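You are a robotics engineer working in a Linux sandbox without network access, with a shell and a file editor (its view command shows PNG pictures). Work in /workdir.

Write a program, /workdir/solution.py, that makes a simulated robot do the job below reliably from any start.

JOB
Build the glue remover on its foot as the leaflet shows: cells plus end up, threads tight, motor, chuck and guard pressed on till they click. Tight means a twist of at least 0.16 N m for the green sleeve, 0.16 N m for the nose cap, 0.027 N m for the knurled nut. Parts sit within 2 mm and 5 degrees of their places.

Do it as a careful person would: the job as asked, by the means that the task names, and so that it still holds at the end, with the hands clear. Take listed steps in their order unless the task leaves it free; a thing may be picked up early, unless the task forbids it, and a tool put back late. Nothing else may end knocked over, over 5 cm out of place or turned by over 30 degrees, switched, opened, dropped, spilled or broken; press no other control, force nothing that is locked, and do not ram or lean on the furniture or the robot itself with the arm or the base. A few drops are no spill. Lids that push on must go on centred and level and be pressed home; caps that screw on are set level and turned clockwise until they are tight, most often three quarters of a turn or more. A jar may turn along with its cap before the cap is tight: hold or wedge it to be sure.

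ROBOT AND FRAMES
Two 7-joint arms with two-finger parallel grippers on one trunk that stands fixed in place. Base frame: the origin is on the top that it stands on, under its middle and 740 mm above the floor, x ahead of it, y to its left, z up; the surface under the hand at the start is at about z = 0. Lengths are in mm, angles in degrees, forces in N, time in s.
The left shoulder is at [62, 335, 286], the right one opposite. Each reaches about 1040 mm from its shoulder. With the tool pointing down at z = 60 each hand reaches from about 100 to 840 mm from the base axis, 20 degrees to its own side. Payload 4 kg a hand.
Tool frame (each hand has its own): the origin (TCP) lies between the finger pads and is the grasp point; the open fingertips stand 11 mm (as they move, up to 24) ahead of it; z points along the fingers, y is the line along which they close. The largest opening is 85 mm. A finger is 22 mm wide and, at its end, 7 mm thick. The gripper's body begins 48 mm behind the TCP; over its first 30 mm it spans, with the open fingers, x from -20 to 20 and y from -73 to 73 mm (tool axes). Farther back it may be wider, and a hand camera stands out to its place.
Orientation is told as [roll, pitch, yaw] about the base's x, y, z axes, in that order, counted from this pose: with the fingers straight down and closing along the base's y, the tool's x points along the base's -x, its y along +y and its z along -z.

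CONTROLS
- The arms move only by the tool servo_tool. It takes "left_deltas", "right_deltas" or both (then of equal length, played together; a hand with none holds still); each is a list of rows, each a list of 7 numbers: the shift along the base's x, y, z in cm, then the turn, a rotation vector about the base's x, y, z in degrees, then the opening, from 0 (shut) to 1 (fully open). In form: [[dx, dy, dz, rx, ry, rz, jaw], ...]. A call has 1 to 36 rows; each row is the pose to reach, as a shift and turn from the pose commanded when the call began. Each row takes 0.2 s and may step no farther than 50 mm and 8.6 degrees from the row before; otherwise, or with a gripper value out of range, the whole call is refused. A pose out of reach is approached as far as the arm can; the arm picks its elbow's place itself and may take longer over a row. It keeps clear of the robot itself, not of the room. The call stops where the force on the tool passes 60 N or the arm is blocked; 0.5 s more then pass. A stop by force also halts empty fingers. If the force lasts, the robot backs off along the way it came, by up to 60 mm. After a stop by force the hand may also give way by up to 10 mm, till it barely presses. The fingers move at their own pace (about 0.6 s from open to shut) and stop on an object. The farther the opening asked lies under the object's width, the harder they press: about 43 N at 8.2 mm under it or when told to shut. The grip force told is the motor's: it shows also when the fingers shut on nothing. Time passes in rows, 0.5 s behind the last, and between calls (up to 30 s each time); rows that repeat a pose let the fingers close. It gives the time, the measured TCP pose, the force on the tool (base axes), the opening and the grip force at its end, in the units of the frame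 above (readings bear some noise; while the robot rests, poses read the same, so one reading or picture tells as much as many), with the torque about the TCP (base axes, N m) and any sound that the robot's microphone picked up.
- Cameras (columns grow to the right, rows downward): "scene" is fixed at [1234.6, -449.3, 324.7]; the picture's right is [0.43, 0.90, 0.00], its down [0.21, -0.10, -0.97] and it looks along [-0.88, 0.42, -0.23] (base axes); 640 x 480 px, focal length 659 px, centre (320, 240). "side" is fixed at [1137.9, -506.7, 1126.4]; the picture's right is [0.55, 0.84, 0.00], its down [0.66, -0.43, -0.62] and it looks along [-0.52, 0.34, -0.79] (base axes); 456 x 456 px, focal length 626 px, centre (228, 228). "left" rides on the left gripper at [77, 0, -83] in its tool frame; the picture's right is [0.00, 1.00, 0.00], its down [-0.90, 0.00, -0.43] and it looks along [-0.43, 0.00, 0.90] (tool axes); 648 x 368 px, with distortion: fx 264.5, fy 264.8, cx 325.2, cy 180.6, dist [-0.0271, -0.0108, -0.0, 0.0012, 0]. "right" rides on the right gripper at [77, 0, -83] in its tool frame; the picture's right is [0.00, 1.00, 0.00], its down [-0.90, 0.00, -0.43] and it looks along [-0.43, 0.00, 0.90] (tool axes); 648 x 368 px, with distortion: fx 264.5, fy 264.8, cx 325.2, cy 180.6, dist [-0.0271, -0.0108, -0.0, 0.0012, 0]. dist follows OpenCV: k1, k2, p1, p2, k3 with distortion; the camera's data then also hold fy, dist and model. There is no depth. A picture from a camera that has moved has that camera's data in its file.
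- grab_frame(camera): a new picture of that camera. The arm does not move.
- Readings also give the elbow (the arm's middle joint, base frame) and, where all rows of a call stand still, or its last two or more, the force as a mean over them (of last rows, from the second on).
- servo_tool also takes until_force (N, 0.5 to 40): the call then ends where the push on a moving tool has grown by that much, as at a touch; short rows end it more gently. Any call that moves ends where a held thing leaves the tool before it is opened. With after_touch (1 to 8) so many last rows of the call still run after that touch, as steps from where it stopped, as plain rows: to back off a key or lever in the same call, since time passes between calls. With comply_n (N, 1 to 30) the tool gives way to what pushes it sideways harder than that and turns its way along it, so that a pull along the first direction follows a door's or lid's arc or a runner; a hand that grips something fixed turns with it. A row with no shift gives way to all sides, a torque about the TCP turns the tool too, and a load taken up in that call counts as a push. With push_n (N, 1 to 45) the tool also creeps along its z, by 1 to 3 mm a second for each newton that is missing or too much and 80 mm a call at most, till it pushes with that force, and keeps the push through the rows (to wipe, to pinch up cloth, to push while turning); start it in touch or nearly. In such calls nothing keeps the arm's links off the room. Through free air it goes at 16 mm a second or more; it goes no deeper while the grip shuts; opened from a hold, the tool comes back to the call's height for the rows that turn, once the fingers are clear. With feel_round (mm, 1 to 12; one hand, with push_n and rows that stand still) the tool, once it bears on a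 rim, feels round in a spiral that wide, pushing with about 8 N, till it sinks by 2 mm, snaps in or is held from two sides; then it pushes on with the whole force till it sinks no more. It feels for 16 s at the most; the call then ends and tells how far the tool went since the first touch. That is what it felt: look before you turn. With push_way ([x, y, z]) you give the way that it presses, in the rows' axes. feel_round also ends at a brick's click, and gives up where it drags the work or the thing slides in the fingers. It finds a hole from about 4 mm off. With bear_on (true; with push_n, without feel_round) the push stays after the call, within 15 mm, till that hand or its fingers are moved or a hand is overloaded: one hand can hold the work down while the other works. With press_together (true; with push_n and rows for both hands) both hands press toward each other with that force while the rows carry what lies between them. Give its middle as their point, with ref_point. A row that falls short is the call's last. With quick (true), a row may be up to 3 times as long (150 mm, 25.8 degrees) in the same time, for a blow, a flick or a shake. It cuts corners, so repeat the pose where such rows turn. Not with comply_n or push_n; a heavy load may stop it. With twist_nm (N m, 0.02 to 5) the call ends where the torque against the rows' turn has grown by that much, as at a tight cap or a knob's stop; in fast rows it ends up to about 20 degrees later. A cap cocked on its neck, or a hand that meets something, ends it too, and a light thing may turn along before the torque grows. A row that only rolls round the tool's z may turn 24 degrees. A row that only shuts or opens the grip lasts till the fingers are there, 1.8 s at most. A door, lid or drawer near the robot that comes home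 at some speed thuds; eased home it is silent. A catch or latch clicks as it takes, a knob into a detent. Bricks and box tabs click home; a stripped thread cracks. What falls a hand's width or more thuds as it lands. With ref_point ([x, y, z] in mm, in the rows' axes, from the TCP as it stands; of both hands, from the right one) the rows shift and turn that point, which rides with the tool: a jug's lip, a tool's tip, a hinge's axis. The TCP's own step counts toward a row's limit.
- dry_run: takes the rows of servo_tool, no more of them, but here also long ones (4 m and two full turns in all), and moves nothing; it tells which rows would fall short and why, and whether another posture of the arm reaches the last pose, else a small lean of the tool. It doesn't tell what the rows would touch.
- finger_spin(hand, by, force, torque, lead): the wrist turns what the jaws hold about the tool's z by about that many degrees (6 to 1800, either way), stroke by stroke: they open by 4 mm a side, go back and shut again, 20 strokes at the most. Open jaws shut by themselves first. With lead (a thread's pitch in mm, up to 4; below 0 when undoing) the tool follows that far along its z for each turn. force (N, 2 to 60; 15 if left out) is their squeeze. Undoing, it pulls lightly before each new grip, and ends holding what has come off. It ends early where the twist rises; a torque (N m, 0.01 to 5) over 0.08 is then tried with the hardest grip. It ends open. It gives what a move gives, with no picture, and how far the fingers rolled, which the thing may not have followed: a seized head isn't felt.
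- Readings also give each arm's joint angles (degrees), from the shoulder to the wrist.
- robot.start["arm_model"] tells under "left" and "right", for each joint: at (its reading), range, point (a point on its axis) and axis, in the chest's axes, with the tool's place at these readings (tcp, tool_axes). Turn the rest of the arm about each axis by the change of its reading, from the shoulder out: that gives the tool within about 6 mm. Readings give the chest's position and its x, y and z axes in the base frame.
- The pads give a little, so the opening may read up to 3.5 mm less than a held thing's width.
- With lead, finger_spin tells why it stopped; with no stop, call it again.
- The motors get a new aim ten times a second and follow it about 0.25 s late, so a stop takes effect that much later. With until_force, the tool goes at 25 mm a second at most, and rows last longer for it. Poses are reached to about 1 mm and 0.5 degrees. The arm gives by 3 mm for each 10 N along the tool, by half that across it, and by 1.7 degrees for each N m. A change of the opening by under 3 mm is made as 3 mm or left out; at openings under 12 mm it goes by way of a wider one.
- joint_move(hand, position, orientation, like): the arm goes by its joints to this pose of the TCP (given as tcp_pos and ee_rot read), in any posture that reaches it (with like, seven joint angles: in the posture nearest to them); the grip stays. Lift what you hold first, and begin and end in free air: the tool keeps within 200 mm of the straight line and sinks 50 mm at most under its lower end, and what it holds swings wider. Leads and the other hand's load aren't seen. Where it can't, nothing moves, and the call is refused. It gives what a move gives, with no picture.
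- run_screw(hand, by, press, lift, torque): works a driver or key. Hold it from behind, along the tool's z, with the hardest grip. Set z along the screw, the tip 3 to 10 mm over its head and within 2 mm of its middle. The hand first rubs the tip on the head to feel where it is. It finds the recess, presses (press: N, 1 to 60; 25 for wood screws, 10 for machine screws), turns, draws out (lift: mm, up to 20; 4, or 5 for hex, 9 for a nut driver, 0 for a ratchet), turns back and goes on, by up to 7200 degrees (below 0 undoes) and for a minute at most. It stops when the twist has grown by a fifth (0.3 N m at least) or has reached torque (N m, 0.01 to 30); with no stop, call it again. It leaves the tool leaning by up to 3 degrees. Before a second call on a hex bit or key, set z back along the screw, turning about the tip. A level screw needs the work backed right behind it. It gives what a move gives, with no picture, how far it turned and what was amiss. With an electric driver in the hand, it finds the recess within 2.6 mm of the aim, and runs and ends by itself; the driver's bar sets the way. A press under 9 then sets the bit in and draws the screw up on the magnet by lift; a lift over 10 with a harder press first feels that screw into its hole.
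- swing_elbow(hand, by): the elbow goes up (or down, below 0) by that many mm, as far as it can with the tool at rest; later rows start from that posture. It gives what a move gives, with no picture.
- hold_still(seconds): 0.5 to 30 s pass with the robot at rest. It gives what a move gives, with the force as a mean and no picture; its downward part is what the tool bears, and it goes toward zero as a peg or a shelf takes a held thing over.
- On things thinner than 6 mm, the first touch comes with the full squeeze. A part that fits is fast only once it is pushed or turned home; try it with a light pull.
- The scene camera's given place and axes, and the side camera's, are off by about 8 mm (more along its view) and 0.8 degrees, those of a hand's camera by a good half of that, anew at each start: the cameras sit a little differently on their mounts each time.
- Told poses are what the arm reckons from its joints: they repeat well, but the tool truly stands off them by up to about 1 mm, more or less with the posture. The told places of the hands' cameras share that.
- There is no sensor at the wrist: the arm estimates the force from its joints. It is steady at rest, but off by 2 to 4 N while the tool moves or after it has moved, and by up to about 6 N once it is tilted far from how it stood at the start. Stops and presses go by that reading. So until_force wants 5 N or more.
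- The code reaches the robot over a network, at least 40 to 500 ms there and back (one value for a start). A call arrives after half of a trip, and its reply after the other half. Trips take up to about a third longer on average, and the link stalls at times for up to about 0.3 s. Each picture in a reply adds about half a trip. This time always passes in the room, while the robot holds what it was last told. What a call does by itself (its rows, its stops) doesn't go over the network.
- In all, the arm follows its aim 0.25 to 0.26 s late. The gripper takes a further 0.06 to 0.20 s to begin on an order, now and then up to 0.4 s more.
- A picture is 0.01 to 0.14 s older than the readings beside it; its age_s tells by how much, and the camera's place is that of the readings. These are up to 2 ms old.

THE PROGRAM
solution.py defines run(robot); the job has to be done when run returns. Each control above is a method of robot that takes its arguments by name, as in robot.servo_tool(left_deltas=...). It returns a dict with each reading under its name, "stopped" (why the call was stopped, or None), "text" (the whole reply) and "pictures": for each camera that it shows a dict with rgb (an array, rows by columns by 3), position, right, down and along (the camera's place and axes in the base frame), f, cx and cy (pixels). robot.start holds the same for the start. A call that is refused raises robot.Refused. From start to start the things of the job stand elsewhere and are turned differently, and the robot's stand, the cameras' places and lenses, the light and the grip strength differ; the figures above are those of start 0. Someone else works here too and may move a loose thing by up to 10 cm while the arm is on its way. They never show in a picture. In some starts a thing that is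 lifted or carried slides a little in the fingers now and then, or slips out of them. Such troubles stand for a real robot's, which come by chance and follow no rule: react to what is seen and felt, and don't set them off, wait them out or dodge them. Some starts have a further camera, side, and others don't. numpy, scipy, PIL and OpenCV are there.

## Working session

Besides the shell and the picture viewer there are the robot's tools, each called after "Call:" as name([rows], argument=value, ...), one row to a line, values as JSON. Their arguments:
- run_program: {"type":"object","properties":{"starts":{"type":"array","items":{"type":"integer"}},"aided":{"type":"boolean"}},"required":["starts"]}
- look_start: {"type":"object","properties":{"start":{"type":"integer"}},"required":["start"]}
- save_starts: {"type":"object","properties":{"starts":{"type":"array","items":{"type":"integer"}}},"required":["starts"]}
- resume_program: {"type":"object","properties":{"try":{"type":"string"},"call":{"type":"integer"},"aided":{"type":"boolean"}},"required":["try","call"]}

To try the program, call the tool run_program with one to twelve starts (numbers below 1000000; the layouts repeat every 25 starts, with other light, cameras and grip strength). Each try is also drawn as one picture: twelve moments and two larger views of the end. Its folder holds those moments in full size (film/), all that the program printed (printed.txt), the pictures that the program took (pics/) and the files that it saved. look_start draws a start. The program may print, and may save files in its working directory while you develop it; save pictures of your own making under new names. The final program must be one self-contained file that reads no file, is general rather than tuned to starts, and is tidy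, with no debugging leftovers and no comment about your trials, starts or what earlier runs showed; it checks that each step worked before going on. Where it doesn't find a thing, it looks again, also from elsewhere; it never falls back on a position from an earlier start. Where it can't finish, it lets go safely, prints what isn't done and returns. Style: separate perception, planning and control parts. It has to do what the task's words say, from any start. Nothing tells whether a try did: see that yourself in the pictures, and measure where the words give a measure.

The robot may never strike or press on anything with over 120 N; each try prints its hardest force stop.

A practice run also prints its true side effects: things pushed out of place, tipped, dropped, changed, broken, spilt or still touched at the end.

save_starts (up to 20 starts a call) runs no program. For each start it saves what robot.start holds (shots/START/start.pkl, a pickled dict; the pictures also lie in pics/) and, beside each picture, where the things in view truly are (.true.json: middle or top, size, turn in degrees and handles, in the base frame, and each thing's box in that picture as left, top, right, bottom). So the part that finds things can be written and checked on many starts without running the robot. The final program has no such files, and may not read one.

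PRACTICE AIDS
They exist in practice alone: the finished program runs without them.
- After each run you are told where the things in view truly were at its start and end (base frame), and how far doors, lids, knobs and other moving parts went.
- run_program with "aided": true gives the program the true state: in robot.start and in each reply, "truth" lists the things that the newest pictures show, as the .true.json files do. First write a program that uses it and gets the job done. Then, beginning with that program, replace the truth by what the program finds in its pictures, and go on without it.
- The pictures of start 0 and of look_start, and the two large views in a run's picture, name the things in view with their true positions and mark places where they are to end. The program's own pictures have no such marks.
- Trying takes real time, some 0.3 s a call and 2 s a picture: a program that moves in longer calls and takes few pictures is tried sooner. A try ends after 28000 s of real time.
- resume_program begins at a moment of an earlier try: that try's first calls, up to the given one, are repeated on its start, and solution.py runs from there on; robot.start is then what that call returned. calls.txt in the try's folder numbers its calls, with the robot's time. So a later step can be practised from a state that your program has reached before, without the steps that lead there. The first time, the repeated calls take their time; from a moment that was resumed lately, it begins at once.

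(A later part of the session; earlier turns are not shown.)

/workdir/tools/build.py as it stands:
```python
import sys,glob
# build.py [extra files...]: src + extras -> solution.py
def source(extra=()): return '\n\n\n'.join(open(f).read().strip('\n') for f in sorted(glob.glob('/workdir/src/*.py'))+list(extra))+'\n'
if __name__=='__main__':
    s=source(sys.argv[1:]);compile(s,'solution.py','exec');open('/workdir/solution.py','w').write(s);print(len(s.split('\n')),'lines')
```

```bash
cd /workdir && cat src/40_scene.py src/60_planning.py
```

```text
# ======================================================================================
# Perception: what is known of the table
# ======================================================================================

class Scene:
    """Where the things are, as far as the pictures have shown. Parts are loose on the table, or built
    on the foot; a part that is neither is in the hand or has to be searched for."""

    FAINT, LIKELY, SURE, PLAIN = 0.08, 0.2, 0.33, 0.55

    def __init__(self, views, foot, shoulders):
        self.foot = facing_mat(views, foot)
        self.leaflet = max((search_leaflet([view], self.foot) for view in views), key=lambda fit: fit[0])[1]
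        self.posts = [(POST, Pose([*p[:2], 0])) for p in [*shoulders, np.zeros(3)]]
        self.block, self.loose, self.built, self.last_seen, self.ruled_out = None, {}, {}, {}, []

    def pose_of(self, part):
        return self.built.get(part) or self.loose.get(part)

    def forget(self, part):
        if self.pose_of(part) is not None:
            self.last_seen[part] = self.pose_of(part).p
        self.built.pop(part, None)
        self.loose.pop(part, None)

    def things(self, but=None):
        """All that stands on the table, as (shape, pose)."""
        return [(FOOT, self.foot), (LEAFLET, self.leaflet), (LEAFLET_STAND, self.leaflet)] \
            + [(BLOCK, self.block), (PEDESTAL, self.block)] * (self.block is not None) \
            + [(part.shape, pose) for part, pose in {**self.loose, **self.built}.items() if part is not but]

    def near(self, point, but=None):
        """The things that might hide something at this point."""
        return [(shape, pose) for shape, pose in self.things(but)
                if shape not in (LEAFLET, LEAFLET_STAND) and norm((pose(shape.middle) - point)[:2]) < shape.reach + 70]

    def walls(self):
        """The walls, as (normal, offset): the room is where normal @ point < offset."""
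        behind, left = self.foot.R[:, 1], -self.foot.R[:, 0]
        return [(behind, behind @ self.foot.p + TABLE_HIGH[1]), (left, left @ self.foot.p - TABLE_LOW[0])]

    def ground(self, points):
        """These points, moved to the top of whatever is under them."""
        points = np.array(points, float)
        points[..., 2] = MAT_TOP
        for shape, pose, top in ((FOOT, self.foot, PLATE_TOP), (BLOCK, self.block, BLOCK_TOP)):
            if pose is not None:
                points[..., 2] += top * (np.abs(pose.local(points)[..., :2]) < shape.high[:2]).all(-1)
        return points

    def underfoot(self, part, pose):
        """The free height under a part, or a slender part's upper end, if it doesn't rest on the top below it."""
        gap = pose.p[2] - part.lift(slope_of(pose)) - self.ground(pose(part.shape.middle * (1 + part.slender)))[2]
        return gap if gap > 3 else 0.0

    # ---- loose things

    def grid_round(self, point, reach):
        middle = self.foot.local(point)[:2].clip(TABLE_LOW + 40, TABLE_HIGH - 40)
        return plan_grid(self.foot, np.maximum(middle - reach, TABLE_LOW + 5), np.minimum(middle + reach, TABLE_HIGH - 15))

    def update(self, views, grid):
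        """Forget the parts that these views show to be gone, and search a grid for the missing ones.
        Gives the ratings of the searches."""
        self.follow_block(views, grid)
        ratings = {}
        for part in sorted(PARTS, key=lambda part: -part.shape.areas.sum()):
            if part in self.loose and self._gone(views, part):
                self.forget(part)
            if self.pose_of(part) is None:
                ratings[part] = self.search(part, views, grid)
        return ratings

    def _gone(self, views, part):
        shape, pose = part.shape, self.loose[part]
        others = self.near(pose.p, part)
        views = [view for view in best_views(views, shape, pose, others) if view.scale(pose.p) * part.radius > 4]
        return bool(views) and colour_score(views, shape, pose, others) < 0.15 \
            and bare_share(views, pose(shape.points), others) > 0.5

    def follow_block(self, views, grid):
        """Fit the parts block anew, and search for it if it is unknown or has moved."""
        before, fits = self.block, [(self.SURE, None)]
        if before is not None:
            if not best_views(views, BLOCK, before):
                return
            fits.append(settle(views, BLOCK, before, [1.5, 2, 0, 0, 0, 0.7]))
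            grid = self.grid_round(before.p, 230)
        if fits[-1][0] < 0.68:
            masks = [view.uncovered(self.things()[:3] + self.posts) for view in views]
            evidence = plan_evidence(views, masks, ("block", "pine"), grid + Z * BLOCK_TOP)
            for (p, yaw), slide in itertools.product(patches([(evidence, BLOCK.points)], grid, np.arange(0, 180, 4), 2),
                                                     range(-36, 37, 9)):
                guess = upright(p * [1, 1, 0] + Z * MAT_TOP, yaw) @ Pose(X * slide)
                score, pose = settle(views, BLOCK, guess, [8, 8, 0, 0, 0, 4])
                fits.append((score - 0.05, pose))
        pose = max(fits, key=lambda fit: fit[0])[1]
        if pose is not None:
            self.move_block(pose if before is None else upright(pose.p, before.yaw + wrap(pose.yaw - before.yaw, 180)))

    def move_block(self, pose):
        before, self.block = self.block, pose
        for part, place in self.loose.items():
            if self.on_stand(part, place, before) and before.gap(pose)[0] > 4:
                self.loose[part] = pose @ before.inv() @ place

    def search(self, part, views, grid, hint=None, least=LIKELY):
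        """Take the likeliest place of a loose part in these views, if there is one. Gives its rating."""
        span = min(12, part.shape.reach / 2)
        stands = [self.block @ upright((0, 0, 0), yaw) @ Pose(part.stand) for yaw in (0, 180)] \
            if part.stand and self.block else []
        score, pose = self._best(part, [fit_resting(views, part, stand, self.near(stand.p, part), 4, 1.0)
                                        for stand in stands])
        if score > (self.FAINT if part.slender else self.LIKELY):
            score += self.SURE
            if part.flat and self.block.local(pose.p)[0] > 0:
                self.block = self.block.turned(turn(Z * 180))
        else:
            guesses = [hint] * (hint is not None) + list(self._guesses(part, views, grid))
            score, pose = self._best(part, [self._fit_loose(part, views, guess, span) for guess in guesses])
        if score > least:
            self.loose[part] = pose
        return score

    def _guesses(self, part, views, grid):
        """Poses at which the pictures suggest a part."""
        masks = [view.uncovered([thing for thing in self.things(part) if thing[1] is not self.block] + self.posts)
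                 for view in views]
        for slope in [UP, SIDE][:1 + (SIDE in part.rests)]:
            rest, yaws = part.resting(slope), np.arange(0, 360, 15) if slope else [0]
            evidence = plan_evidence(views, masks, part.colours, self.ground(grid) + Z * rest(Z * part.centre)[2])
            for p, yaw in patches([(evidence, rest(part.shape.points))], grid, yaws, 1 if slope and part.flat else 3):
                yield part.resting(slope, self.ground(p), yaw)
        if part.radius < 15 and norm(grid - self.foot.p).min() < 40:
            tower = self.tower()
            for x, y in itertools.product((-38, 0, 38), (-20, 20)):
                pose = part.resting(UP, self.foot([x, y, PLATE_TOP]))
                yield seek(best_views(views, part.shape, pose, tower), part.shape, pose, 19, (0,), tower, self.foot.R, 27)

    def _fit_loose(self, part, views, guess, span):
        others = self.near(guess.p, part)
        score, pose = fit_resting(views, part, guess, others, span)
        grounded = self._grounded(part, pose)
        if norm(grounded(part.shape.middle) - pose(part.shape.middle)) > 2:
            return fit_resting(views, part, grounded, others, span)
        return score, pose

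    def _grounded(self, part, pose):
        """The nearest pose at which a part rests on the top under it."""
        return part.resting(part.rest_of(pose), self.ground(pose(part.shape.middle)), heading(pose.axis))

    def _best(self, part, fits):
        """The best of these fits that isn't ruled out or inside another thing."""
        def possible(pose):
            centre = pose(part.shape.middle)
            core = centre + (pose(part.shape.points[::7]) - centre) * 0.4
            return (norm((centre - self.foot.p)[:2]) > 23 or centre[2] > 33) \
                and not any(other is part and norm(centre - place) < 10 for other, place in self.ruled_out) \
                and not any((np.abs(place.local(core) - shape.middle) < 0.7 * (shape.high - shape.middle)).all(1).mean() > 0.5
                            for shape, place in self.near(centre, part) if shape not in (FOOT, BLOCK, PEDESTAL))

        return max((fit for fit in fits if fit[0] > 0 and possible(fit[1])), key=lambda fit: fit[0], default=(0.0, None))

    def rule_out(self, part, pose):
        self.ruled_out.append((part, pose(part.shape.middle)))
        self.forget(part)

    def identify(self, part, views, rough):
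        """Tell from close views how a part rests or leans near a rough pose. Gives the rating, the pose
        and its lead over the best fit that points another way."""
        middle, others = rough(part.shape.middle), self.near(rough.p, part)

        def fits_from(guess):
            score, pose = fit_leaning(views, part, guess, others)
            grounded = self._grounded(part, pose)
            close = norm(grounded(part.shape.middle) - pose(part.shape.middle)) < 4 and grounded.axis @ pose.axis > 0.95
            return [(score - 0.06, pose)] * bool(part.leans(pose) or self.underfoot(part, pose)) \
                + [fit_resting(views, part, grounded, others) for _ in range(int(close))]

        if self.on_stand(part, rough, self.block):
            fits = [fit_resting(views, part, rough, others, 4, 1.0)]
            if part.slender and fits[0][0] > self.FAINT:
                return fits[0][0] + self.SURE, fits[0][1], 1.0
        else:
            options = [self._grounded(part, rough)] + [part.resting(rest, self.ground(middle)) for rest in (UP, DOWN)
                                                       if rest in part.rests and rest != part.rest_of(rough)]
            fits = [fit_resting(views, part, option, others, 4) for option in options] + fits_from(rough)
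        if self._best(part, fits)[0] < self.PLAIN:
            for guess in seek_freely(best_views(views, part.shape, rough, others), part.shape, middle + 4 * Z,
                                     20 if self.on_tower(part, rough) else min(6 + part.shape.reach / 2, 18), others):
                fits += fits_from(guess)
        if self._best(part, fits)[0] == 0:
            return 0.0, None, 0.0
        fits += fits_from(part.reversed(self._best(part, fits)[1]))
        score, pose = self._best(part, fits)
        if part.shape is CELL:
            lead = plus_end_lead(views, pose, others)
            return score, pose if lead > 0 else part.reversed(pose), abs(lead) / 4
        if part.slender:
            ends = pose(np.outer([0, part.height], Z))
            freedom = 2 * ends[:, 2] - self.ground(ends)[:, 2]
            return score, pose if freedom[1] >= freedom[0] else part.reversed(pose), 1.0
        rivals = [other for other, place in fits if place.axis @ pose.axis < 0.5]
        return score, pose, score - max(rivals, default=0.0)

    @staticmethod
    def on_stand(part, pose, block):
        return bool(part.stand) and block is not None and slope_of(pose) < 5 \
            and norm(np.abs(block.local(pose.p)) - np.abs(part.stand)) < 9

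    def sharpen_round(self, part, views):
        """Fit the close neighbours of a part anew."""
        centre = self.loose[part](part.shape.middle)
        for other, pose in list(self.loose.items()):
            if other is not part and not other.stand \
                    and norm(pose(other.shape.middle) - centre) < part.shape.reach + other.shape.reach + 30:
                score, pose = fit_resting(views, other, pose, self.near(pose.p, other), 4)
                if score > self.SURE:
                    self.loose[other] = pose

    # ---- the foot and what is built on it

    def rebase(self, foot):
        """Take over another reckoning of the foot's place."""
        change = foot @ self.foot.inv()
        self.foot, self.built = foot, {part: change @ pose for part, pose in self.built.items()}

    def on_tower(self, part, pose):
        return norm((pose(part.shape.middle) - self.foot.p)[:2]) < 30 and self.underfoot(part, pose) > 0

    def tower(self, but=None):
        return [(FOOT, self.foot)] + [(part.shape, pose) for part, pose in self.built.items() if part is not but]

    def tower_top(self, but=None):
        return max(self.foot.local(pose(shape.points))[:, 2].max() for shape, pose in self.tower(but))

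    def seat(self, part, height):
        """The pose of a part in line with its seat, with its bottom at this height over the foot's base."""
        host = self.built.get(NAMED.get(part.host))
        if host is None:
            return self.foot @ Pose([part.offset, 0, height])
        top = host(Z * NAMED[part.host].shape.high[2])
        return upright([*top[:2], self.foot.p[2] + height], host.yaw if part.keyed else self.foot.yaw)

    def misplacement(self, view, but=None, others=()):
        """How far the tower seems to stand off its known place in this view, which is the arm's error."""
        return refine([view], Group(self.tower(but)), Pose(), [0.8, 0.8, 0.5, 0, 0, 0], others=others,
                      reaches=(3, 2, 1.5, 1.5)).p

    def measure(self, part, views, heights):
        """Fit a part on the tower, trying these heights of its bottom. Gives its rating and pose."""
        others, fits = self.tower(part), []
        for height in heights:
            pose = refine(views, part.shape, self.seat(part, height), [0.8, 0.8, 2, 3, 3, 3 * part.keyed], others=others)
            fits.append((rating(views, part.shape, pose, others), pose))
        return max(fits, key=lambda fit: fit[0])
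# ======================================================================================
# Planning: where to look from
# ======================================================================================

def viewpoints(camera, target, distance):
    """Tool poses that point the camera at the target, and the camera's direction at each."""
    poses, directions = [], []
    for slant, azimuth in itertools.product((0, 25.5, 42, 58), range(0, 360, 30)):
        R = turn(Z * azimuth) @ turn(-Y * slant) @ np.array([Y, X, -Z]).T
        poses.append(Pose(target - R[:, 2] * distance, R) @ camera.inv())
        directions.append(R[:, 2])
    return poses, np.array(directions)


def travel(q, other):
    """A cost for the way between postures."""
    change = np.abs(q - other)
    return change.max(-1) / 400 + change.sum(-1) / 1000


def rated_postures(obstacles, q_now, poses, costs):
    """Free postures for the poses, as (cost, posture)."""
    index, q = obstacles.chain.postures(poses)
    if not len(index):
        return []
    gap = obstacles.arm_gap(q)
    cost = costs[index] + obstacles.chain.awkwardness(q) + travel(q, q_now) + np.maximum(0, 25 - gap) / 30
    return list(zip(cost[gap > 6], q[gap > 6]))


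def parking_posture(chain, walls):
    """A posture high above the arm's own base."""
    options = np.array([[swivel, -12, 0, 66, 0, 108, 90] for swivel in (0, -10, 10, -20, 20)], float)
    gaps = Obstacles(chain, walls, np.zeros((0, 4)), []).arm_gap(options)
    return options[np.minimum(gaps, 45).argmax()]


def balls_of(chain, q):
    return np.vstack([np.c_[chain.balls(q)[0], chain.radii], chain.base])
```

```bash
cd /workdir && cat src/62_grasps.py; cat tools/yaws.py; cat tools/b.sh; ls; ls tries | tail -20
```

```text
# ======================================================================================
# Planning: how to hold a part and where to take it
# ======================================================================================

# The tool's pose in the part's frame, the part's width between the pads, and a cost. by_touch tells
# that the fingertips have to rest on something before they shut, and rolls, if given, the only turns
# about the part's axis at which the hold works.
Hold = namedtuple("Hold", "pose width cost by_touch rolls", defaults=(False, None))
# One carry. above and over are the postures from which the hand goes straight down, at either end,
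# and opening gives the fingers' opening at either end.
Carry = namedtuple("Carry", "cost side grasp width by_touch opening above goal over")
# An arm that could do a move: what it has to avoid, its present posture and what choosing it costs.
Worker = namedtuple("Worker", "side obstacles posture extra")

TILTS = (0, 18, 35, 45, 56, 66, 78, 90, 105, 114, 124, 135, 145, 162, 180)
STEEPEST_LEAN = 56
SEAT = None
PAD_BOXES, FINGER_BOXES = [0, 4], [0, 1, 4, 5]


def holds_at(part, tilt, flip, slopes, underfoot, by_neck=False):
    """The best holds from the part's +x side, at one tilt to its axis, that keep the hand off the top
    that it rests on at these slopes. underfoot is the free height under the part at either end."""
    low, high, radius = part.neck if by_neck else (max(part.band[0], 0) if SEAT in slopes else 0.5, part.band[1], part.radius)
    R, width, spared = turn(Y * tilt) @ TOOL_DOWN @ turn(Z * flip), 2 * radius, (0, low) if by_neck else part.spared
    boxes, tip = hand_boxes(width, width + 12), fingertip(width)
    by_touch = underfoot[0] + part.lift(slopes[0]) + part.lift(180 - slopes[0]) < 5
    ends = np.outer([min(low, part.band[0]), high], R[2])
    across, along = (a.ravel() for a in np.meshgrid(np.arange(round(ends[:, 0].min()) - 11, ends[:, 0].max() + 11),
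                                                    np.arange(ends[:, 2].min(), ends[:, 2].max() + 20, 0.4) - tip))
    places = across[:, None] * R[:, 0] + along[:, None] * R[:, 2]
    room = np.full(len(places), 6.0)
    for slope, free in zip(slopes, (underfoot[0] + by_touch, underfoot[1])):
        normal, level, used = (Z, part.band[0], boxes[PAD_BOXES]) if slope is SEAT \
            else (turn(Y * slope)[:, 2], 1.0 - part.lift(slope) - free, boxes)
        room = np.minimum(room, places @ normal + (box_corners(used) @ R.T @ normal).min() - level)
    across, along, places, room = (a[room >= 0] for a in (across, along, places, room))

    def inside_pad(start, end, length):
        z = np.arange(start + 0.25, end, 0.5)
        sideways, depth = z * R[2, 0] - across[:, None], tip - (z * R[2, 2] - along[:, None])
        return np.minimum(11 - np.abs(sideways), np.minimum(depth, length - depth)), sideways, depth

    margin, sideways, depth = inside_pad(low, high, 26)
    firm = (margin / min(2.5, 0.7 * part.radius)).clip(0, 1)
    length = firm.sum(1) * 0.5
    share = firm / (2 * length[:, None] + 1e-6)
    costs = 2.5 * (1 - np.minimum(length / min(high - low, 14), 1)) + 0.03 * np.abs((share * sideways).sum(1)) \
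        + 0.02 * np.abs((share * depth).sum(1) - 8) + 0.03 * (6 - room)
    usable = length > (0.6 if by_touch else 0.33) * min(high - low, 12)
    if spared:
        usable &= inside_pad(*spared, 90)[0].max(1) < -0.5
    if not usable.any():
        return []
    holds, bins = [], np.digitize(across, np.linspace(across[usable].min(), across[usable].max(), 6)[1:-1])
    for k in set(bins[usable]):
        best = np.argmin(costs + 100 * ~(usable & (bins == k)))
        pose = Pose(places[best], R)
        if box_gap(np.delete(boxes, FINGER_BOXES, 0), pose.local(part.shape.points)) > 0:
            holds.append(Hold(pose, width, costs[best] + 0.8 * by_neck, by_touch))
    return holds


def end_holds(part):
    """Holds by both ends, for a lying part that has no room beside it or lies crosswise far away."""
    length, holds = part.shape.high[2], []
    for lean, flip, offset in itertools.product((0, -20, 20, -40, 40), (0, 180), (0, -4, 4, -7, 7)):
        R = turn(Z * lean) @ np.array([-Y, Z, -X]).T @ turn(Z * flip)
        lowest = (offset * R[0, 0] - 11 * abs(R[0, 0]) + part.radius - 1.0) / -R[0, 2]
        if lowest > 2.5 and length < 72:
            pose = Pose(Z * length / 2 + R @ [offset, 0, min(lowest, 9.0) - fingertip(length)], R)
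            holds.append(Hold(pose, length, 2.0 + abs(offset) / 8 + abs(lean) / 45 + max(0, 5 - lowest) / 3))
    return holds


def corner_holds(part):
    """Holds for a slender part that lies on a top. The fingertips would ride over it, but the pads'
    corners reach lower when the hand leans along it."""
    holds, width = [], 2 * part.radius
    for (lean, cost), way, flip in itertools.product(((28, 1.0), (40, 1.3), (52, 1.8), (17, 2.4)), (-1, 1), (0, 180)):
        R = turn(Y * (SIDE + way * lean)) @ TOOL_DOWN @ turn(Z * flip)
        corner = R @ [-11 * np.sign(R[0, 0]), 0, fingertip(width)]
        holds.append(Hold(Pose([-part.radius, 0, part.centre] - corner, R), width, cost, True))
    return holds


def holds_for(part, slopes, underfoot):
    """Holds that take a part from resting at one slope to resting at another, or to its seat; best first."""
    start, goal = slopes
    if part.knobs and start < 40 and underfoot[0] < 3:
        pose = Pose(Z * (part.height + fingertip(part.knobs)), TOOL_DOWN)
        return [Hold(pose, part.knobs, 1.0, True, (90, 270))] * (not goal)
    if part.slender and start == SIDE and underfoot[0] < 3:
        return corner_holds(part) * (goal == SIDE)
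    lying = abs(start - SIDE) < 10 and goal == SIDE
    holds = end_holds(part) if lying and not part.flat else []
    for tilt, flip in itertools.product(TILTS, (0, 180)):
        leans = [abs(tilt - start), tilt / 2 if goal is SEAT else abs(tilt - goal)]
        if max(leans) <= STEEPEST_LEAN and not (flip and tilt % 180 == 0):
            extra = tilt / 70 + 1.2 * (flip > 0) if goal is SEAT else sum(leans) / 90
            for by_neck in (False, True)[:1 + (part.neck is not None and lying)]:
                holds += [hold._replace(cost=hold.cost + extra)
                          for hold in holds_at(part, tilt, flip, slopes, underfoot, by_neck)]
    return sorted(holds, key=lambda hold: hold.cost)


def approaches(obstacles, poses, least_lift, load=None, elbow_room=40.0):
    """Ways to come straight down to these tool poses, as (index of the pose, raised posture, cost)."""
    chain, (p, R) = obstacles.chain, stacked(poses)
    index, q = chain.postures(poses)
    found = [(index[:0], q[:0], np.zeros(0))]
    costs = chain.awkwardness(q) if len(q) else None
    for lift in (0, least_lift / 2, least_lift, least_lift + 50, least_lift + 110):
        if not len(q):
            break
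        q, reached = chain.solve(p[index] + Z * lift, R[index], q, 4)
        gap = obstacles.arm_gap(q, with_hand=False)
        costs = costs + np.maximum(0, elbow_room - gap) / 70
        alive = reached & (chain.slack(q) > 3) & (gap > 8)
        clear = alive & (obstacles.arm_gap(q, load=load) > 12) if lift >= least_lift else alive & False
        found.append((index[clear], q[clear], costs[clear]))
        index, q, costs = (a[alive & ~clear] for a in (index, q, costs))
    return [np.concatenate([f[k] for f in found]) for k in range(3)]


def room_to_open(obstacles, tool, hold, leeway=0.6):
    """A cost for how tight a hold is at this tool pose, and the opening at which the hand fits; None if it doesn't."""
    options, width, lifts = [], hold.width, (2.5 * hold.by_touch, 8, 20, 45)
    for side_gap, cost in ((7.0, 0.0), (4.0, 0.3), (2.0, 1.0)):
        opening = min(width + 2 * side_gap, 85.0)
        gap = obstacles.hand_gap([tool.shifted(Z * lift) for lift in lifts], hand_boxes(width, opening))
        if gap > leeway:
            options.append((cost + max(0, 4 - gap) / 2.5, opening))
        if gap > 4:
            break
    return min(options, default=None)


def upper_side(pose):
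    """The turn about a part's axis that brings its x to its upper side."""
    return heading(pose.R[2]) if abs(pose.axis[2]) < 0.99 else 0.0


def plan_carry(scene, part, start, goal, slope, workers, leeway):
    """The best carry of a part to a goal pose at this slope, or to its SEAT, where it may be turned
    about the vertical. The hand takes it with some leeway to other things. None if there is no carry."""
    things, best = workers[0].obstacles, None
    slopes = (slope_of(start) if part.leans(start) else part.rest_of(start), slope)
    underfoot = [scene.underfoot(part, pose) for pose in (start, goal)]
    yaws = np.arange(0, 360, 15 if part.keyed else 180 if part.slender and slope == SIDE else 30)
    drop = scene.tower_top(part) + 25 - part.heights.lodged if slope is SEAT else 60
    for hold in holds_for(part, slopes, underfoot):
        if best is not None and best.cost < hold.cost + 1.6:
            break
        rolls = np.array(hold.rolls or upper_side(start) + (yaws if abs(start.axis[2]) > 0.85 else yaws[:1]))
        grasps = [upright((0, 0, 0), roll) @ hold.pose for roll in rolls]
        picks = [(k, room) for k, grasp in enumerate(grasps) if (room := room_to_open(things, start @ grasp, hold, leeway))]
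        if not picks:
            continue
        rest = goal @ upright((0, 0, 0), upper_side(goal))
        goals = [rest.turned(turn(Z * yaw), rest(Z * part.height / 2)) for yaw in yaws]
        places = [(k, room) for k, pose in enumerate(goals) if (room := room_to_open(things, pose @ hold.pose, hold))]
        load = np.r_[hold.pose.local(part.shape.middle), part.shape.reach]
        for side, obstacles, q_now, extra in workers if places else ():
            if best is not None and best.cost < hold.cost + extra + 1.0:
                continue
            i, above, pick_costs = approaches(obstacles, [start @ grasps[k] for k, _ in picks], 60, load)
            if not len(i):
                continue
            j, over, place_costs = approaches(obstacles, [goals[k] @ hold.pose for k, _ in places], drop, load)
            if not len(j):
                continue
            (pick, pick_room), (place, place_room) = (map(np.array, zip(*found)) for found in (picks, places))
            costs = (pick_costs + pick_room[i, 0] + travel(above, q_now) / 2)[:, None] + place_costs \
                + place_room[j, 0] + travel(above[:, None], over) + hold.cost + extra
            if part.keyed and slope is SEAT:
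                costs[(rolls[pick[i], None] - yaws[place[j]]) % 180 != 0] = np.inf
            a, b = np.unravel_index(costs.argmin(), costs.shape)
            if costs[a, b] < (best.cost if best else 50):
                roll = upright((0, 0, 0), -rolls[pick[i[a]]])
                best = Carry(costs[a, b], side, grasps[pick[i[a]]], hold.width, hold.by_touch,
                             (pick_room[i[a], 1], place_room[j[b], 1]), above[a], goals[place[j[b]]] @ roll, over[b])
    return best


def plan_stand(poses, lift, workers, elbow_room):
    """The best way down to one of these tool poses, as (side, index of the pose, raised posture), or None."""
    options = []
    for side, obstacles, q_now, extra in workers:
        index, raised, costs = approaches(obstacles, poses, lift, elbow_room=elbow_room)
        costs = costs + travel(raised, q_now) / 2 + np.abs(raised[:, 6]) / 250 + extra
        options += [(costs[k], side, index[k], raised[k]) for k in np.argsort(costs)[:1]]
    return min(options, key=lambda option: option[0])[1:] if options else None


def free_spots(scene, obstacles, count=2):
    """Roomy places on the table that an arm reaches easily, best first."""
    spots = plan_grid(scene.foot, (-450, -250), (450, 170))[::10, ::10].reshape(-1, 3) * [1, 1, 0] + Z * MAT_TOP
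    fixed = np.vstack([obstacles.points, Obstacles.MAST[:2, :3], [pose.p for _, pose in scene.posts]])
    room = cKDTree(fixed[:, :2]).query(spots[:, :2])[0]
    costs = np.maximum(0, 130 - room) / 40 + np.abs(norm((spots - obstacles.chain.shoulder)[:, :2]) - 470) / 150 \
        + norm(spots - scene.foot.p) / 500 + np.maximum(0, -100 - scene.foot.local(spots)[:, 1]) / 200 \
        + 100 * (room < 60) + 100 * (spots[:, 0] < 180)
    chosen = []
    for _ in range(count):
        if costs.min() < 50:
            chosen.append(spots[costs.argmin()])
            costs += 100 * (norm(spots - chosen[-1]) < 130)
    return chosen


def plan_to_seat(scene, part, start, workers, leeway):
    return plan_carry(scene, part, start, scene.seat(part, part.heights.lodged), SEAT, workers, leeway)


def plan_to_ledge(scene, part, workers, leeway):
    """The best carry that lays a slender part on the parts block, with one end sticking out where the
    fingers can get round it; or None."""
    options = []
    for x, side in itertools.product((-45, 10, 60), (-1, 1)):
        ledge = scene.block @ part.resting(SIDE, (x, side * (BLOCK.high[1] - 6.5), BLOCK_TOP), side * 90)
        if workers[0].obstacles.tree.query(ledge(Z * (part.height - 4)))[0] > 13 \
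                and (onward := plan_to_seat(scene, part, ledge, workers, 3.0)) \
                and (carry := plan_carry(scene, part, scene.loose[part], ledge, SIDE, workers, leeway)):
            options.append((carry.cost + onward.cost, carry))
    return min(options, key=lambda option: option[0])[1] if options else None


def plan_set_down(scene, part, workers, leeway):
    """The best carry of a part to a free spot, or None. A flat part is turned as far upright as one
    carry can, and then stays on its rim or tips over the right way."""
    start = scene.loose[part]
    if part.slender and scene.block is not None and (carry := plan_to_ledge(scene, part, workers, leeway)):
        return carry
    if part.flat:
        slopes = [UP, 68, 80] + [SIDE] * (SIDE in part.rests) + [part.rest_of(start)]
    else:
        slopes = [SIDE] if part.slender else [UP, SIDE] if slope_of(start) < 45 else [SIDE, UP]
    for slope, fall in itertools.product(slopes, (0, 4)):
        carries = [plan_carry(scene, part, start, part.resting(slope, spot + Z * fall), slope, [worker], leeway)
                   for worker in workers for spot in free_spots(scene, worker.obstacles)]
        if any(carries):
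            return min(filter(None, carries), key=lambda carry: carry.cost)
    return None


def plan_toward_seat(scene, part, workers, leeway, patient):
    """The next carry of a part: to its seat, or first to a handier spot if that is needed or, when
    patient, clearly easier. Gives the carry and whether it ends at the seat."""
    start, direct = scene.loose[part], None
    if (part.slender or not part.leans(start)) and not scene.on_tower(part, start) and (slope_of(start) < 45 or not part.flat):
        direct = plan_to_seat(scene, part, start, workers, leeway)
    if direct and (direct.cost < 5.5 or not patient):
        return direct, True
    detour = plan_set_down(scene, part, workers, leeway)
    if direct and (detour is None or direct.cost < detour.cost + 1.5):
        return direct, True
    return detour, False


def plan_block_slide(scene, part, workers, slid):
    """A short slide of the parts block, away from a part at its side, which together with earlier slides
    leaves it near its place. Gives the slide, and the ways to grip it with their openings; or None."""
    block, things = scene.block, workers[0].obstacles

    def gaps(points, slide):
        return norm(np.maximum(np.abs(block.shifted(slide).local(points)[:, :2]) - BLOCK.high[:2], 0))

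    own, others = scene.loose[part](part.shape.points), things.points[things.points[:, 2] < BLOCK_TOP]
    own, others = own[own[:, 2] < own[:, 2].min() + 8], others[gaps(others, 0 * Z) > 0.5]
    slides = [slide for slide in 20 * turns_about(Z, np.arange(0, 360, 15))[:, :, 0] if norm(slid + slide) < 41]
    slide = max(slides, key=lambda slide: gaps(own, slide).min() + 4 * min(gaps(others, slide).min(), 4))
    if gaps(own, 0 * Z).min() > 18 or gaps(own, slide).min() < gaps(own, 0 * Z).min() + 6 or own[:, 2].min() > 8:
        return None
    hold = Hold(Pose(Z * (5 + fingertip(2 * BLOCK.high[1])), TOOL_DOWN), 2 * BLOCK.high[1] + 6, 0.0)
    tools = [block @ upright(X * x, yaw) @ hold.pose for x in range(-96, 97, 24) for yaw in (0, 180)]
    grips = [(tool, room[1]) for tool in tools if (room := room_to_open(things, tool, hold))
             and cKDTree(own).query(tool(Z * 20))[0] > 45]
    return (slide, grips) if grips else None
exec(open('/workdir/tools/dev.py').read())
import re
for run in sys.argv[1:]:
    marks={int(m[1]):m[2] for l in open(rundir(run)+'/trace.txt') if (m:=re.match(r'\s*(\d+)\s+\d+\s+> (screw\(.*\)|click\(.*\))',l))}
    last=None;first=min(marks);print(run)
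    for k,name,kw,o,dt in load(run):
        if k-1 in marks: print('  ',k,marks[k-1])
        T={t['name']:t for t in o.get('truth') or []}
        if k>=first and name=='grab_frame' and 'motor cup' in T:
            row=[(n.split()[-1][:3],T[n]['yaw'],T[n]['tilt']) for n in('contact bridge','round board','motor cup','silver motor','brass chuck','knurled nut') if n in T and norm(np.subtract(T[n]['centre'],T['motor cup']['centre'])[:2])<5]
            if row!=last: print('  ',k,' '.join('%s %d/%d'%r for r in row))
            last=row
#!/bin/sh
# dev build; with args RUN PARTINDEX [UNTIL] [NTH]: embeds the state saved there and prints the call to resume from
cd /workdir
if [ -n "$1" ]; then python3 - "$@" <<'PY'
import sys,pickle;sys.path.insert(0,'tools')
from rl import rundir
d=rundir(sys.argv[1]);f=open(d+'/states.pkl','rb');S=[]
while True:
    try:S.append(pickle.load(f))
    except EOFError:break
n,k,s=[e for e in S if e[1]==int(sys.argv[2])][int(sys.argv[4]) if len(sys.argv)>4 else 0]
open('/tmp/resume.py','w').write('RESUME=%r\n'%((n,s,int(sys.argv[3]) if len(sys.argv)>3 else 12),));print(d,'call',n)
PY
python3 tools/build.py /tmp/resume.py exp/log.py exp/trace.py $EXP
else python3 tools/build.py exp/log.py exp/trace.py $EXP; fi
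exp
keep
pics
runs
shots
solution.py
src
start0
tools
vls: cannot access 'tries': No such file or directory
```

```bash
cd /workdir && ls runs | tail -30; df -h . | tail -1; python3 tools/yaws.py 47_24 2>&1 | tail -30; cat exp/trace.py; cat tools/bm.py
```

```text
039_start26
039_start27
039_start28
039_start29
039_start30
039_start31
039_start32
039_start33
040_start27
041_start27
042_start27
043_start29
044_start30
045_start31
046_start32
047_start24
048_start22
049_start31
050_start100
050_start101
050_start102
050_start103
050_start104
050_start105
050_start106
050_start107
050_start108
050_start109
050_start110
050_start111
/dev/vda        252G  4.4G   77G   6% /
Traceback (most recent call last):
  File "/workdir/tools/yaws.py", line 5, in <module>
    last=None;first=min(marks);print(run)
                    ~~~^^^^^^^
ValueError: min() iterable argument is empty
import time as _time, pickle as _pickle, traceback as _tb, builtins as _b, base64 as _b64
RESUME = globals().get('RESUME')
_T = {'f': None, 'depth': 0, 'robot': None}
def _fmt(a):
    if isinstance(a, Part): return a.name
    if isinstance(a, Pose): return '%r/ax%s/y%.1f' % (a, np.round(a.axis, 3).tolist(), a.yaw)
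    if isinstance(a, Carry): return 'Carry(%.2f %s w%.1f open%s grasp%s goal%s above%s over%s)' % (a.cost, a.side, a.width, np.round(a.opening,1).tolist(), _fmt(a.grasp), _fmt(a.goal), np.round(a.above).astype(int).tolist(), np.round(a.over).astype(int).tolist())
    if isinstance(a, (float, np.floating)): return '%.2f' % a
    if isinstance(a, np.ndarray): return str(np.round(a, 2).tolist()) if a.size < 9 else 'arr%s' % (a.shape,)
    if isinstance(a, tuple) and len(a) < 5 and not isinstance(a, Worker): return '(' + ', '.join(map(_fmt, a)) + ')'
    if isinstance(a, (list, tuple)): return '[%d]' % len(a)
    if isinstance(a, (str, int, bool, np.bool_, np.integer)) or a is None: return str(a)
    if isinstance(a, Arm): return a.side
    return ''
def _note(*a):
    r = _T['robot']
    _T['f'].write('%4d %6.0f %s%s\n' % (r._n, r._clock, '  ' * _T['depth'], ' '.join(map(str, a)))); _T['f'].flush()
def print(*a):
    _note('PRINT', *a); _b.print('[%d]' % _T['robot']._n, *a)
def _trace(owner, name, enter=True, after=None):
    fn = owner[name] if isinstance(owner, dict) else getattr(owner, name)
    def w(*a, **k):
        head = '%s(%s)' % (name, ', '.join(filter(None, [_fmt(x) for x in a] + ['%s=%s' % (n, _fmt(x)) for n, x in k.items()])))
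        if enter: _note('>', head)
        _T['depth'] += 1; t = _time.process_time()
        try: o = fn(*a, **k)
        finally: _T['depth'] -= 1
        t = _time.process_time() - t
        extra = after(a, o) if after else ''
        if not enter or o is not None or extra: _note('<' if enter else '=', name if enter else head, '->', _fmt(o), extra, '[%.1fs]' % t if t > 1.5 else '')
        return o
    if isinstance(owner, dict): owner[name] = w
    else: setattr(owner, name, w)
def _arm(a, o):
    m = a[0]; return 'tcp%r F%s w%.1f %s' % (m.pose, np.round(m.force, 1).tolist(), m.width, m.reply.get('heard') or '')
def _loose(a, o):
    s = a[0].scene; return '\n' + '\n'.join('              %s %s' % (p.name, _fmt(q)) for p, q in s.loose.items()) + '\n              block %s leaflet %s' % (_fmt(s.block), _fmt(s.leaflet))
for n in ('build_next', 'clear_round_foot', 'move_aside', 'place', 'make_room', 'stand_clear', 'review', 'verify', 'take_off', 'sits'): _trace(Job, n)
for n in ('set_down', 'insert', '_feel_in', 'recover', '_stand_over', 'click', 'screw', 'unscrew', 'square_up', 'slide_block'): _trace(Fitter, n)
_trace(Fitter, 'take', after=lambda a, o: 'held ' + _fmt(a[0].held) + ' planned ' + _fmt(a[2].grasp.inv()))
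_trace(Crew, 'calibrate', after=lambda a, o: 'mount %s %s foot %s' % (a[1].mount, _fmt(rotvec(a[1].mount.R)), _fmt(a[1].foot)))
_trace(Crew, 'survey', after=_loose)
_trace(Crew, 'examine', after=lambda a, o: _fmt(a[0].scene.loose.get(a[1])))
_trace(Crew, 'inspect', after=lambda a, o: _fmt(a[0].scene.foot.inv() @ a[0].scene.built[a[1]]) if o else '')
_trace(Crew, 'find')
for n in ('identify', 'misplacement', 'measure', 'rule_out'): _trace(Scene, n, False)
_trace(Scene, 'search', False, lambda a, o: _fmt(a[0].loose.get(a[1])))
for n in ('play', 'spin', 'joint_move'): _trace(Arm, n, False, _arm)
_trace(Arm, 'look', False)
for n in ('plan_toward_seat', 'plan_stand', 'fit_gripped', 'fit_held', 'fit_foot_freely'): _trace(globals(), n, False)
def _pack(x):
    if isinstance(x, Pose): return ('#pose', x.p.tolist(), x.R.tolist())
    if isinstance(x, Part): return ('#part', x.name)
    if isinstance(x, Shape): return ('#shape', next(k for k, v in globals().items() if v is x))
    if isinstance(x, np.ndarray): return ('#arr', x.tolist(), str(x.dtype))
    if isinstance(x, dict): return ('#dict', [(_pack(k), _pack(v)) for k, v in x.items()])
    if isinstance(x, (list, tuple, set)): return ('#' + type(x).__name__, [_pack(v) for v in x])
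    return x.item() if isinstance(x, np.generic) else x
def _unpack(x):
    if not isinstance(x, tuple): return x
    k = x[0]
    if k == '#pose': return Pose(x[1], x[2])
    if k == '#part': return NAMED[x[1]]
    if k == '#shape': return globals()[x[1]]
    if k == '#arr': return np.array(x[1], x[2])
    if k == '#dict': return {_unpack(a): _unpack(b) for a, b in x[1]}
    return {'#list': list, '#tuple': tuple, '#set': set}[k](_unpack(v) for v in x[1])
def _state(job):
    c = job.crew
    return _pack({'scene': vars(job.scene), 'done': job.done, 'more': (job.in_doubt, job.fitter.clicked, job.fitter.turned), 'main': c.main.side, 'arm': c.arm.side,
                  'arms': {s: {k: v for k, v in vars(a).items() if k not in ('robot', 'chain', 'reply')} for s, a in c.arms.items()},
                  'parking': {a.side: q for a, q in c.parking.items()},
                  'start': {k: _T['robot'].start[k] for k in ('arm_model', 'chest position', 'chest axes')}})
def _restore(robot, state):
    s = _unpack(state); job = Job.__new__(Job); c = Crew.__new__(Crew); c.scene = Scene.__new__(Scene); vars(c.scene).update(s['scene'])
    if robot is not None and hasattr(robot, '_r'): robot.start = {**robot.start, **s['start']}
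    c.arms = {}
    for side, v in s['arms'].items():
        a = c.arms[side] = Arm.__new__(Arm); vars(a).update(v); a.robot = robot; a.chain = Chain(s['start'], side)
    c.parking = {c.arms[k]: q for k, q in s['parking'].items()}; c.main, c.arm = c.arms[s['main']], c.arms[s['arm']]
    job.robot, job.done, job.crew, job.scene, job.fitter = robot, s['done'], c, c.scene, Fitter(c)
    job.setbacks = 0; job.in_doubt, job.fitter.clicked, job.fitter.turned = s.get('more', (False, set(), job.fitter.turned))
    return job
_build_next = Job.build_next
def _saving(job):
    with open('states.pkl', 'ab') as f: _pickle.dump((_T['robot']._n, len(job.done), _state(job)), f)
    _note('=====', PARTS[len(job.done)].name)
    return _build_next(job)
Job.build_next = _saving
_run = run
def run(robot):
    global Job, RESUME
    if 'RESUMES' in globals():
        RESUME = min(RESUMES, key=lambda r: sum(norm(a['pose'].p - robot.start[h + '_tcp_pos']) for h, a in _unpack(r[1])['arms'].items()))
    robot = _T['robot'] = Logged(robot); _T['f'] = open('trace.txt', 'w')
    if RESUME:
        robot._n = RESUME[0]; job = _restore(robot, RESUME[1]); cls = Job
        with open('states.pkl', 'ab') as f: _pickle.dump((robot._n, len(job.done), RESUME[1]), f)
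        def work():
            while len(job.done) < RESUME[2]: job.attempt(job.build_next)
        job.work = (lambda: experiment(job)) if 'experiment' in globals() else work; Job = lambda robot: job
    try: _run(robot)
    except Exception:
        _note(_tb.format_exc()); _b.print(_tb.format_exc()[-900:])
    _b.print('clock %.0f calls %d cpu %.0f' % (robot._clock, robot._n, _time.process_time()))
# bm.py RUN:CALL[:UNTIL] ... : dev build that can be resumed at any of these saved states (picked by the tools' places)
import sys,pickle,os;sys.path.insert(0,'/workdir/tools')
from rl import rundir
def states(n):
    f=open(rundir(n)+'/states.pkl','rb');S=[]
    while True:
        try:S.append(pickle.load(f))
        except EOFError:return S
R=[]
for a in sys.argv[1:]:
    a=a.split(':');S=states(a[0])
    if len(a)==1: print(a[0],[(n,k) for n,k,s in S]);continue
    n,k,s=[e for e in S if e[0]<=int(a[1])][-1];R.append((n,s,int(a[2]) if len(a)>2 else 12));print(os.path.basename(rundir(a[0])),'call',n,'part',k)
if R:
    open('/tmp/resume.py','w').write('RESUMES=%r\n'%(R,));os.system('python3 tools/build.py /tmp/resume.py exp/log.py exp/trace.py '+os.environ.get('EXP',''))
```

```bash
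cd /workdir && cat tools/dev.py; cat tools/rl.py; cat exp/chaos.py; cat exp/log.py
```

```text
import sys,time;sys.path.insert(0,'/workdir/tools')
from rl import *
import build
open('/tmp/devsrc.py','w').write(build.source())
exec(compile(build.source(),'/tmp/devsrc.py','exec'))
M0=Pose([0.52,5.79,4.9],turn([-0.21,0.13,-0.13]))
def tool_of(o,h): return Pose(o[h+'_tcp_pos'],Rotation.from_euler('xyz',o[h+'_ee_rot'],degrees=True).as_matrix()@TOOL_DOWN)
def views_of(n,h='right',mount=M0):
    V=[];last=None
    for k,name,kw,o,dt in load(n):
        if h+'_tcp_pos' in o: last=o
        if k and h in o['pictures']:
            v=View(o['pictures'][h],mount,tool_of(last,h),last[h+'_grip_width']);v.call=k;v.truth=o.get('truth');V.append(v)
    return V
def draw(v,items,centre=None,half=None,px=380,gam=.75,label='',others=()):
    if centre is None: centre=items[0][1](items[0][0].middle)
    half=half or items[0][0].reach*1.25
    c=v.project(np.array(centre,float));s=px/2/(half*v.scale(centre))
    A=np.array([[s,0,px/2-s*c[0]],[0,s,px/2-s*c[1]]])
    im=cv2.warpAffine(v.rgb,A,(px,px),flags=cv2.INTER_CUBIC);im=(255*(im.clip(0,255)/255)**gam).astype(np.uint8)[...,::-1].copy()
    for sh,po in items:
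        _,u,n,w=outline_in(v,sh,po,others)
        for a in u@A[:,:2].T+A[:,2]: cv2.circle(im,(int(a[0]*16),int(a[1]*16)),14,(0,0,255),-1,cv2.LINE_AA,4)
    cv2.putText(im,label,(3,14),0,.45,(0,255,255),1);return im
def save(ims,cols,f='/workdir/v/a.png'):
    ims=list(ims)
    while len(ims)%cols: ims.append(ims[0]*0)
    cv2.imwrite(f,np.vstack([np.hstack(ims[i:i+cols]) for i in range(0,len(ims),cols)]))
def lie(shape,c,yaw):
    R=turn(Z*yaw)@turn(Y*90);return Pose(np.array(c,float)-R@shape.middle,R)
SH={'purple cell':'CELL','contact bridge':'BRIDGE','round board':'BOARD','motor cup':'CUP','steel rod':'ROD','silver motor':'MOTOR','green sleeve':'SLEEVE','nose cap':'CAP','brass chuck':'CHUCK','knurled nut':'NUT','rod guard':'GUARD','parts block':'BLOCK'}
def true_pose(t):
    s=globals()[SH[t['name']]]
    if t['tilt']>45: return s,lie(s,t['centre'],t['yaw']-(90 if t['name']=='rod guard' else 0))
    return s,upright([*t['centre'][:2],t['foot_top_z'][0]],t['yaw'])
def start_of(i):
    import pickle;return pickle.load(open(f'/workdir/shots/{i}/start.pkl','rb'))
def start_views(s):
    return {c:View(p,None,*((tool_of(s,c),85.) if c in('left','right') else ())) for c,p in s['pictures'].items()}
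def all_views(n,mounts={}):
    """hand views of a run, with .call .truth .side"""
    L=load(n);s=L[0][3];V=[];last={h:s for h in('left','right')}
    mat={h:mat_tint(s['pictures'][h]['rgb']) for h in last};cam={h:tool_of(s,h).inv()@View(s['pictures'][h]).told for h in last}
    for k,name,kw,o,dt in L[1:]:
        for h in last:
            if h+'_tcp_pos' in o: last[h]=o
            if h in o['pictures']:
                v=View(o['pictures'][h],mounts.get(h),None,last[h][h+'_grip_width'],mat[h]);v.tool=v.told@cam[h].inv();v.call=k;v.truth=o.get('truth');v.side=h;V.append(v)
    return V
def data(n):
    import pickle
    tags,m,leaf=pickle.load(open(rundir(n)+'/meta.pkl','rb'));tags=dict(tags);V=all_views(n,{h:Pose(*m[h][:2]) for h in m})
    for v in V: v.tag=tags.get(v.call,'cal')
    return V,Pose(*next(m[h][2] for h in m if m[h][2])),Pose(*leaf)
DATA=['29_3','29_17']+['30_%d'%i for i in(0,2,5,6,7,9,12,13,15,18,20)]
NM=dict(zip(['purple cell','purple cell','contact bridge','round board','motor cup','silver motor','green sleeve','nose cap','brass chuck','steel rod','knurled nut','rod guard'],PARTS))
def tpose(t):
    if t['name']=='parts block': return BLOCK,upright([*t['centre'][:2],0],t['yaw'])
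    p=NM[t['name']];side=45<t['tilt']<135;z=t['centre'][2]-p.radius if side else t['foot_top_z'][0]
    z=0 if z<2 else PLATE_TOP if 12<z<15 else z
    return p.shape,p.resting(SIDE if side else UP if t['tilt']<90 else DOWN,[*t['centre'][:2],z],t['yaw']-90*(t['name']=='rod guard' and side))
def remount(n):
    import pickle,json,os
    f=rundir(n)+'/meta.pkl';tags,m,leaf=pickle.load(open(f,'rb'));V=[v for v in all_views(n) if v.call not in dict(tags)]
    for h in m:
        if not m[h][2]: continue
        F=Pose(*m[h][2]);S=[]
        for v in V:
            if v.side==h: v.camera=v.told@Pose(*m[h][:2]);r,q=settle([v],FOOT,F,[4,4,4,1,1,1]);S+=[(v,*e) for e in screw_pixels(v,q)]
        a,b,e=solve_mount(S,F);print(n,h,len(S),a,rotvec(a.R),b,round(e,2));m[h]=(a.p,a.R,(b.p,b.R))
    pickle.dump((tags,m,leaf),open(f,'wb'))
def scene_of(F,Lf):
    S=Scene.__new__(Scene);S.foot,S.leaflet,S.block,S.loose,S.built,S.ruled_out,S.last_seen=F,Lf,None,{},{},[],{};S.posts=[(POST,Pose(p)) for p in([0,0,0],[60,330,0],[60,-330,0])];return S
exec(open('/workdir/exp/trace.py').read().split('def _pack')[1].join(['def _pack','']).split('_build_next =')[0])
def states(n):
    import pickle
    f=open(rundir(n)+'/states.pkl','rb');S=[]
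    while True:
        try:S.append(pickle.load(f))
        except EOFError:return S
def job_at(n,call=1e9):
    """the saved job state at the last part start before this call"""
    return _restore(None,[s for s in states(n) if s[0]<=call][-1][2])
def run_views(n):
    A=job_at(n).crew.arms;V={}
    for k,name,kw,o,dt in load(n):
        for h,a in A.items():
            if h+'_grip_width' in o: a.width=o[h+'_grip_width']
            if name=='grab_frame' and h in o['pictures']: v=V[k]=a.view_of(o['pictures'][h]);v.call,v.truth,v.side=k,o.get('truth'),h
    return V
def truth(v,name): return [t for t in v.truth or [] if name in t['name']]
import pickle,cv2,glob,numpy as np
np.set_printoptions(precision=2,suppress=True,linewidth=170)
def rundir(n):
    a,*b=str(n).split('_');return sorted(glob.glob(f'/workdir/runs/{int(a):03d}_'+(f'start{b[0]}' if b else '*')))[0]
def load(n,pics=True):
    out=[]
    for name in sorted(glob.glob(rundir(n)+'/log*.pkl')):
        f=open(name,'rb')
        while True:
            try: e=pickle.load(f)
            except Exception: break
            if pics:
                for p in e[3].get('pictures',{}).values(): p['rgb']=cv2.imdecode(p['rgb'],1)
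            out.append(e)
    return out
# practice only: lets parts fall, to exercise the recovery
_C = {'rng': None, 'count': {}}
_take = Fitter.take
def _chaos_take(f, part, carry):
    _take(f, part, carry)
    if 'truth' not in f.arm.robot.start: return
    if _C['rng'] is None: _C['rng'] = np.random.default_rng(int(abs(f.scene.foot.p[0]) * 10) + 7 * int(abs(f.scene.foot.p[1])) + globals().get('SEED', 0))
    rng, n = _C['rng'], _C['count'].get(part, 0)
    if rng.random() > (0.42, 0.12, 0.0)[min(n, 2)]: return
    _C['count'][part] = n + 1
    a, u = f.arm, rng.random()
    mode = 'lift' if u < .35 else 'route' if u < .82 else 'over'
    if mode == 'route':
        route = f.crew.obstacles(a, parked=False).route(a.q, carry.over, f.load)
        if route is not None:
            way = [a.q, *route]; s = rng.uniform(.1, .95) * len(route); k = int(s)
            a.follow(way[1:k + 1] + [way[k] + (way[k + 1] - way[k]) * (s - k)])
    elif mode == 'over':
        f.crew.go([carry.over], f.load)
    _note('CHAOS', part.name, mode, _fmt(f.scene.foot.inv() @ a.pose @ f.held))
    d = np.r_[rng.normal(size=2), 0] * 6
    a.play([a.aim.shifted(d * k) for k in (1, 2, 3, 3)], min(carry.width + 7, 85)); a.grip(0)
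    f._check_hold()
Fitter.take = _chaos_take
class Logged:
    def __init__(s,robot):
        s._r=robot;s.start=robot.start;s.Refused=robot.Refused;s._n=0;s._clock=0.
        s._f=open('log.pkl','wb');s._dump('start',{},robot.start,0)
    def _dump(s,name,kw,o,dt):
        import pickle
        o=dict(o);o['pictures']={c:{**p,'rgb':cv2.imencode('.png',p['rgb'])[1]} for c,p in o.get('pictures',{}).items()}
        if s._f.tell()>30e6: s._f=open('log_%05d.pkl'%s._n,'wb')
        pickle.dump((s._n,name,kw,o,dt),s._f);s._f.flush()
    def __getattr__(s,name):
        fn=getattr(s._r,name)
        def call(**kw):
            import time
            t=time.time();s._n+=1;o=s.last=fn(**kw);s._clock=o.get('clock',s._clock);s._dump(name,kw,o,time.time()-t);return o
        return call
```

```bash
cd /workdir && ls runs/050_start100 runs/039_start25 runs/039_start26; for r in 39_25 39_26 39_28; do python3 tools/yaws.py $r 2>&1 | tail -22; done
```

```text
runs/039_start25:
calls.txt
film.png
printed.txt
solution.py
states.pkl
trace.txt

runs/039_start26:
calls.txt
film.png
printed.txt
solution.py
states.pkl
trace.txt

runs/050_start100:
calls.txt
film
film.png
log.pkl
log_00452.pkl
pics
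printed.txt
solution.py
states.pkl
trace.txt
39_25
39_26
39_28
```

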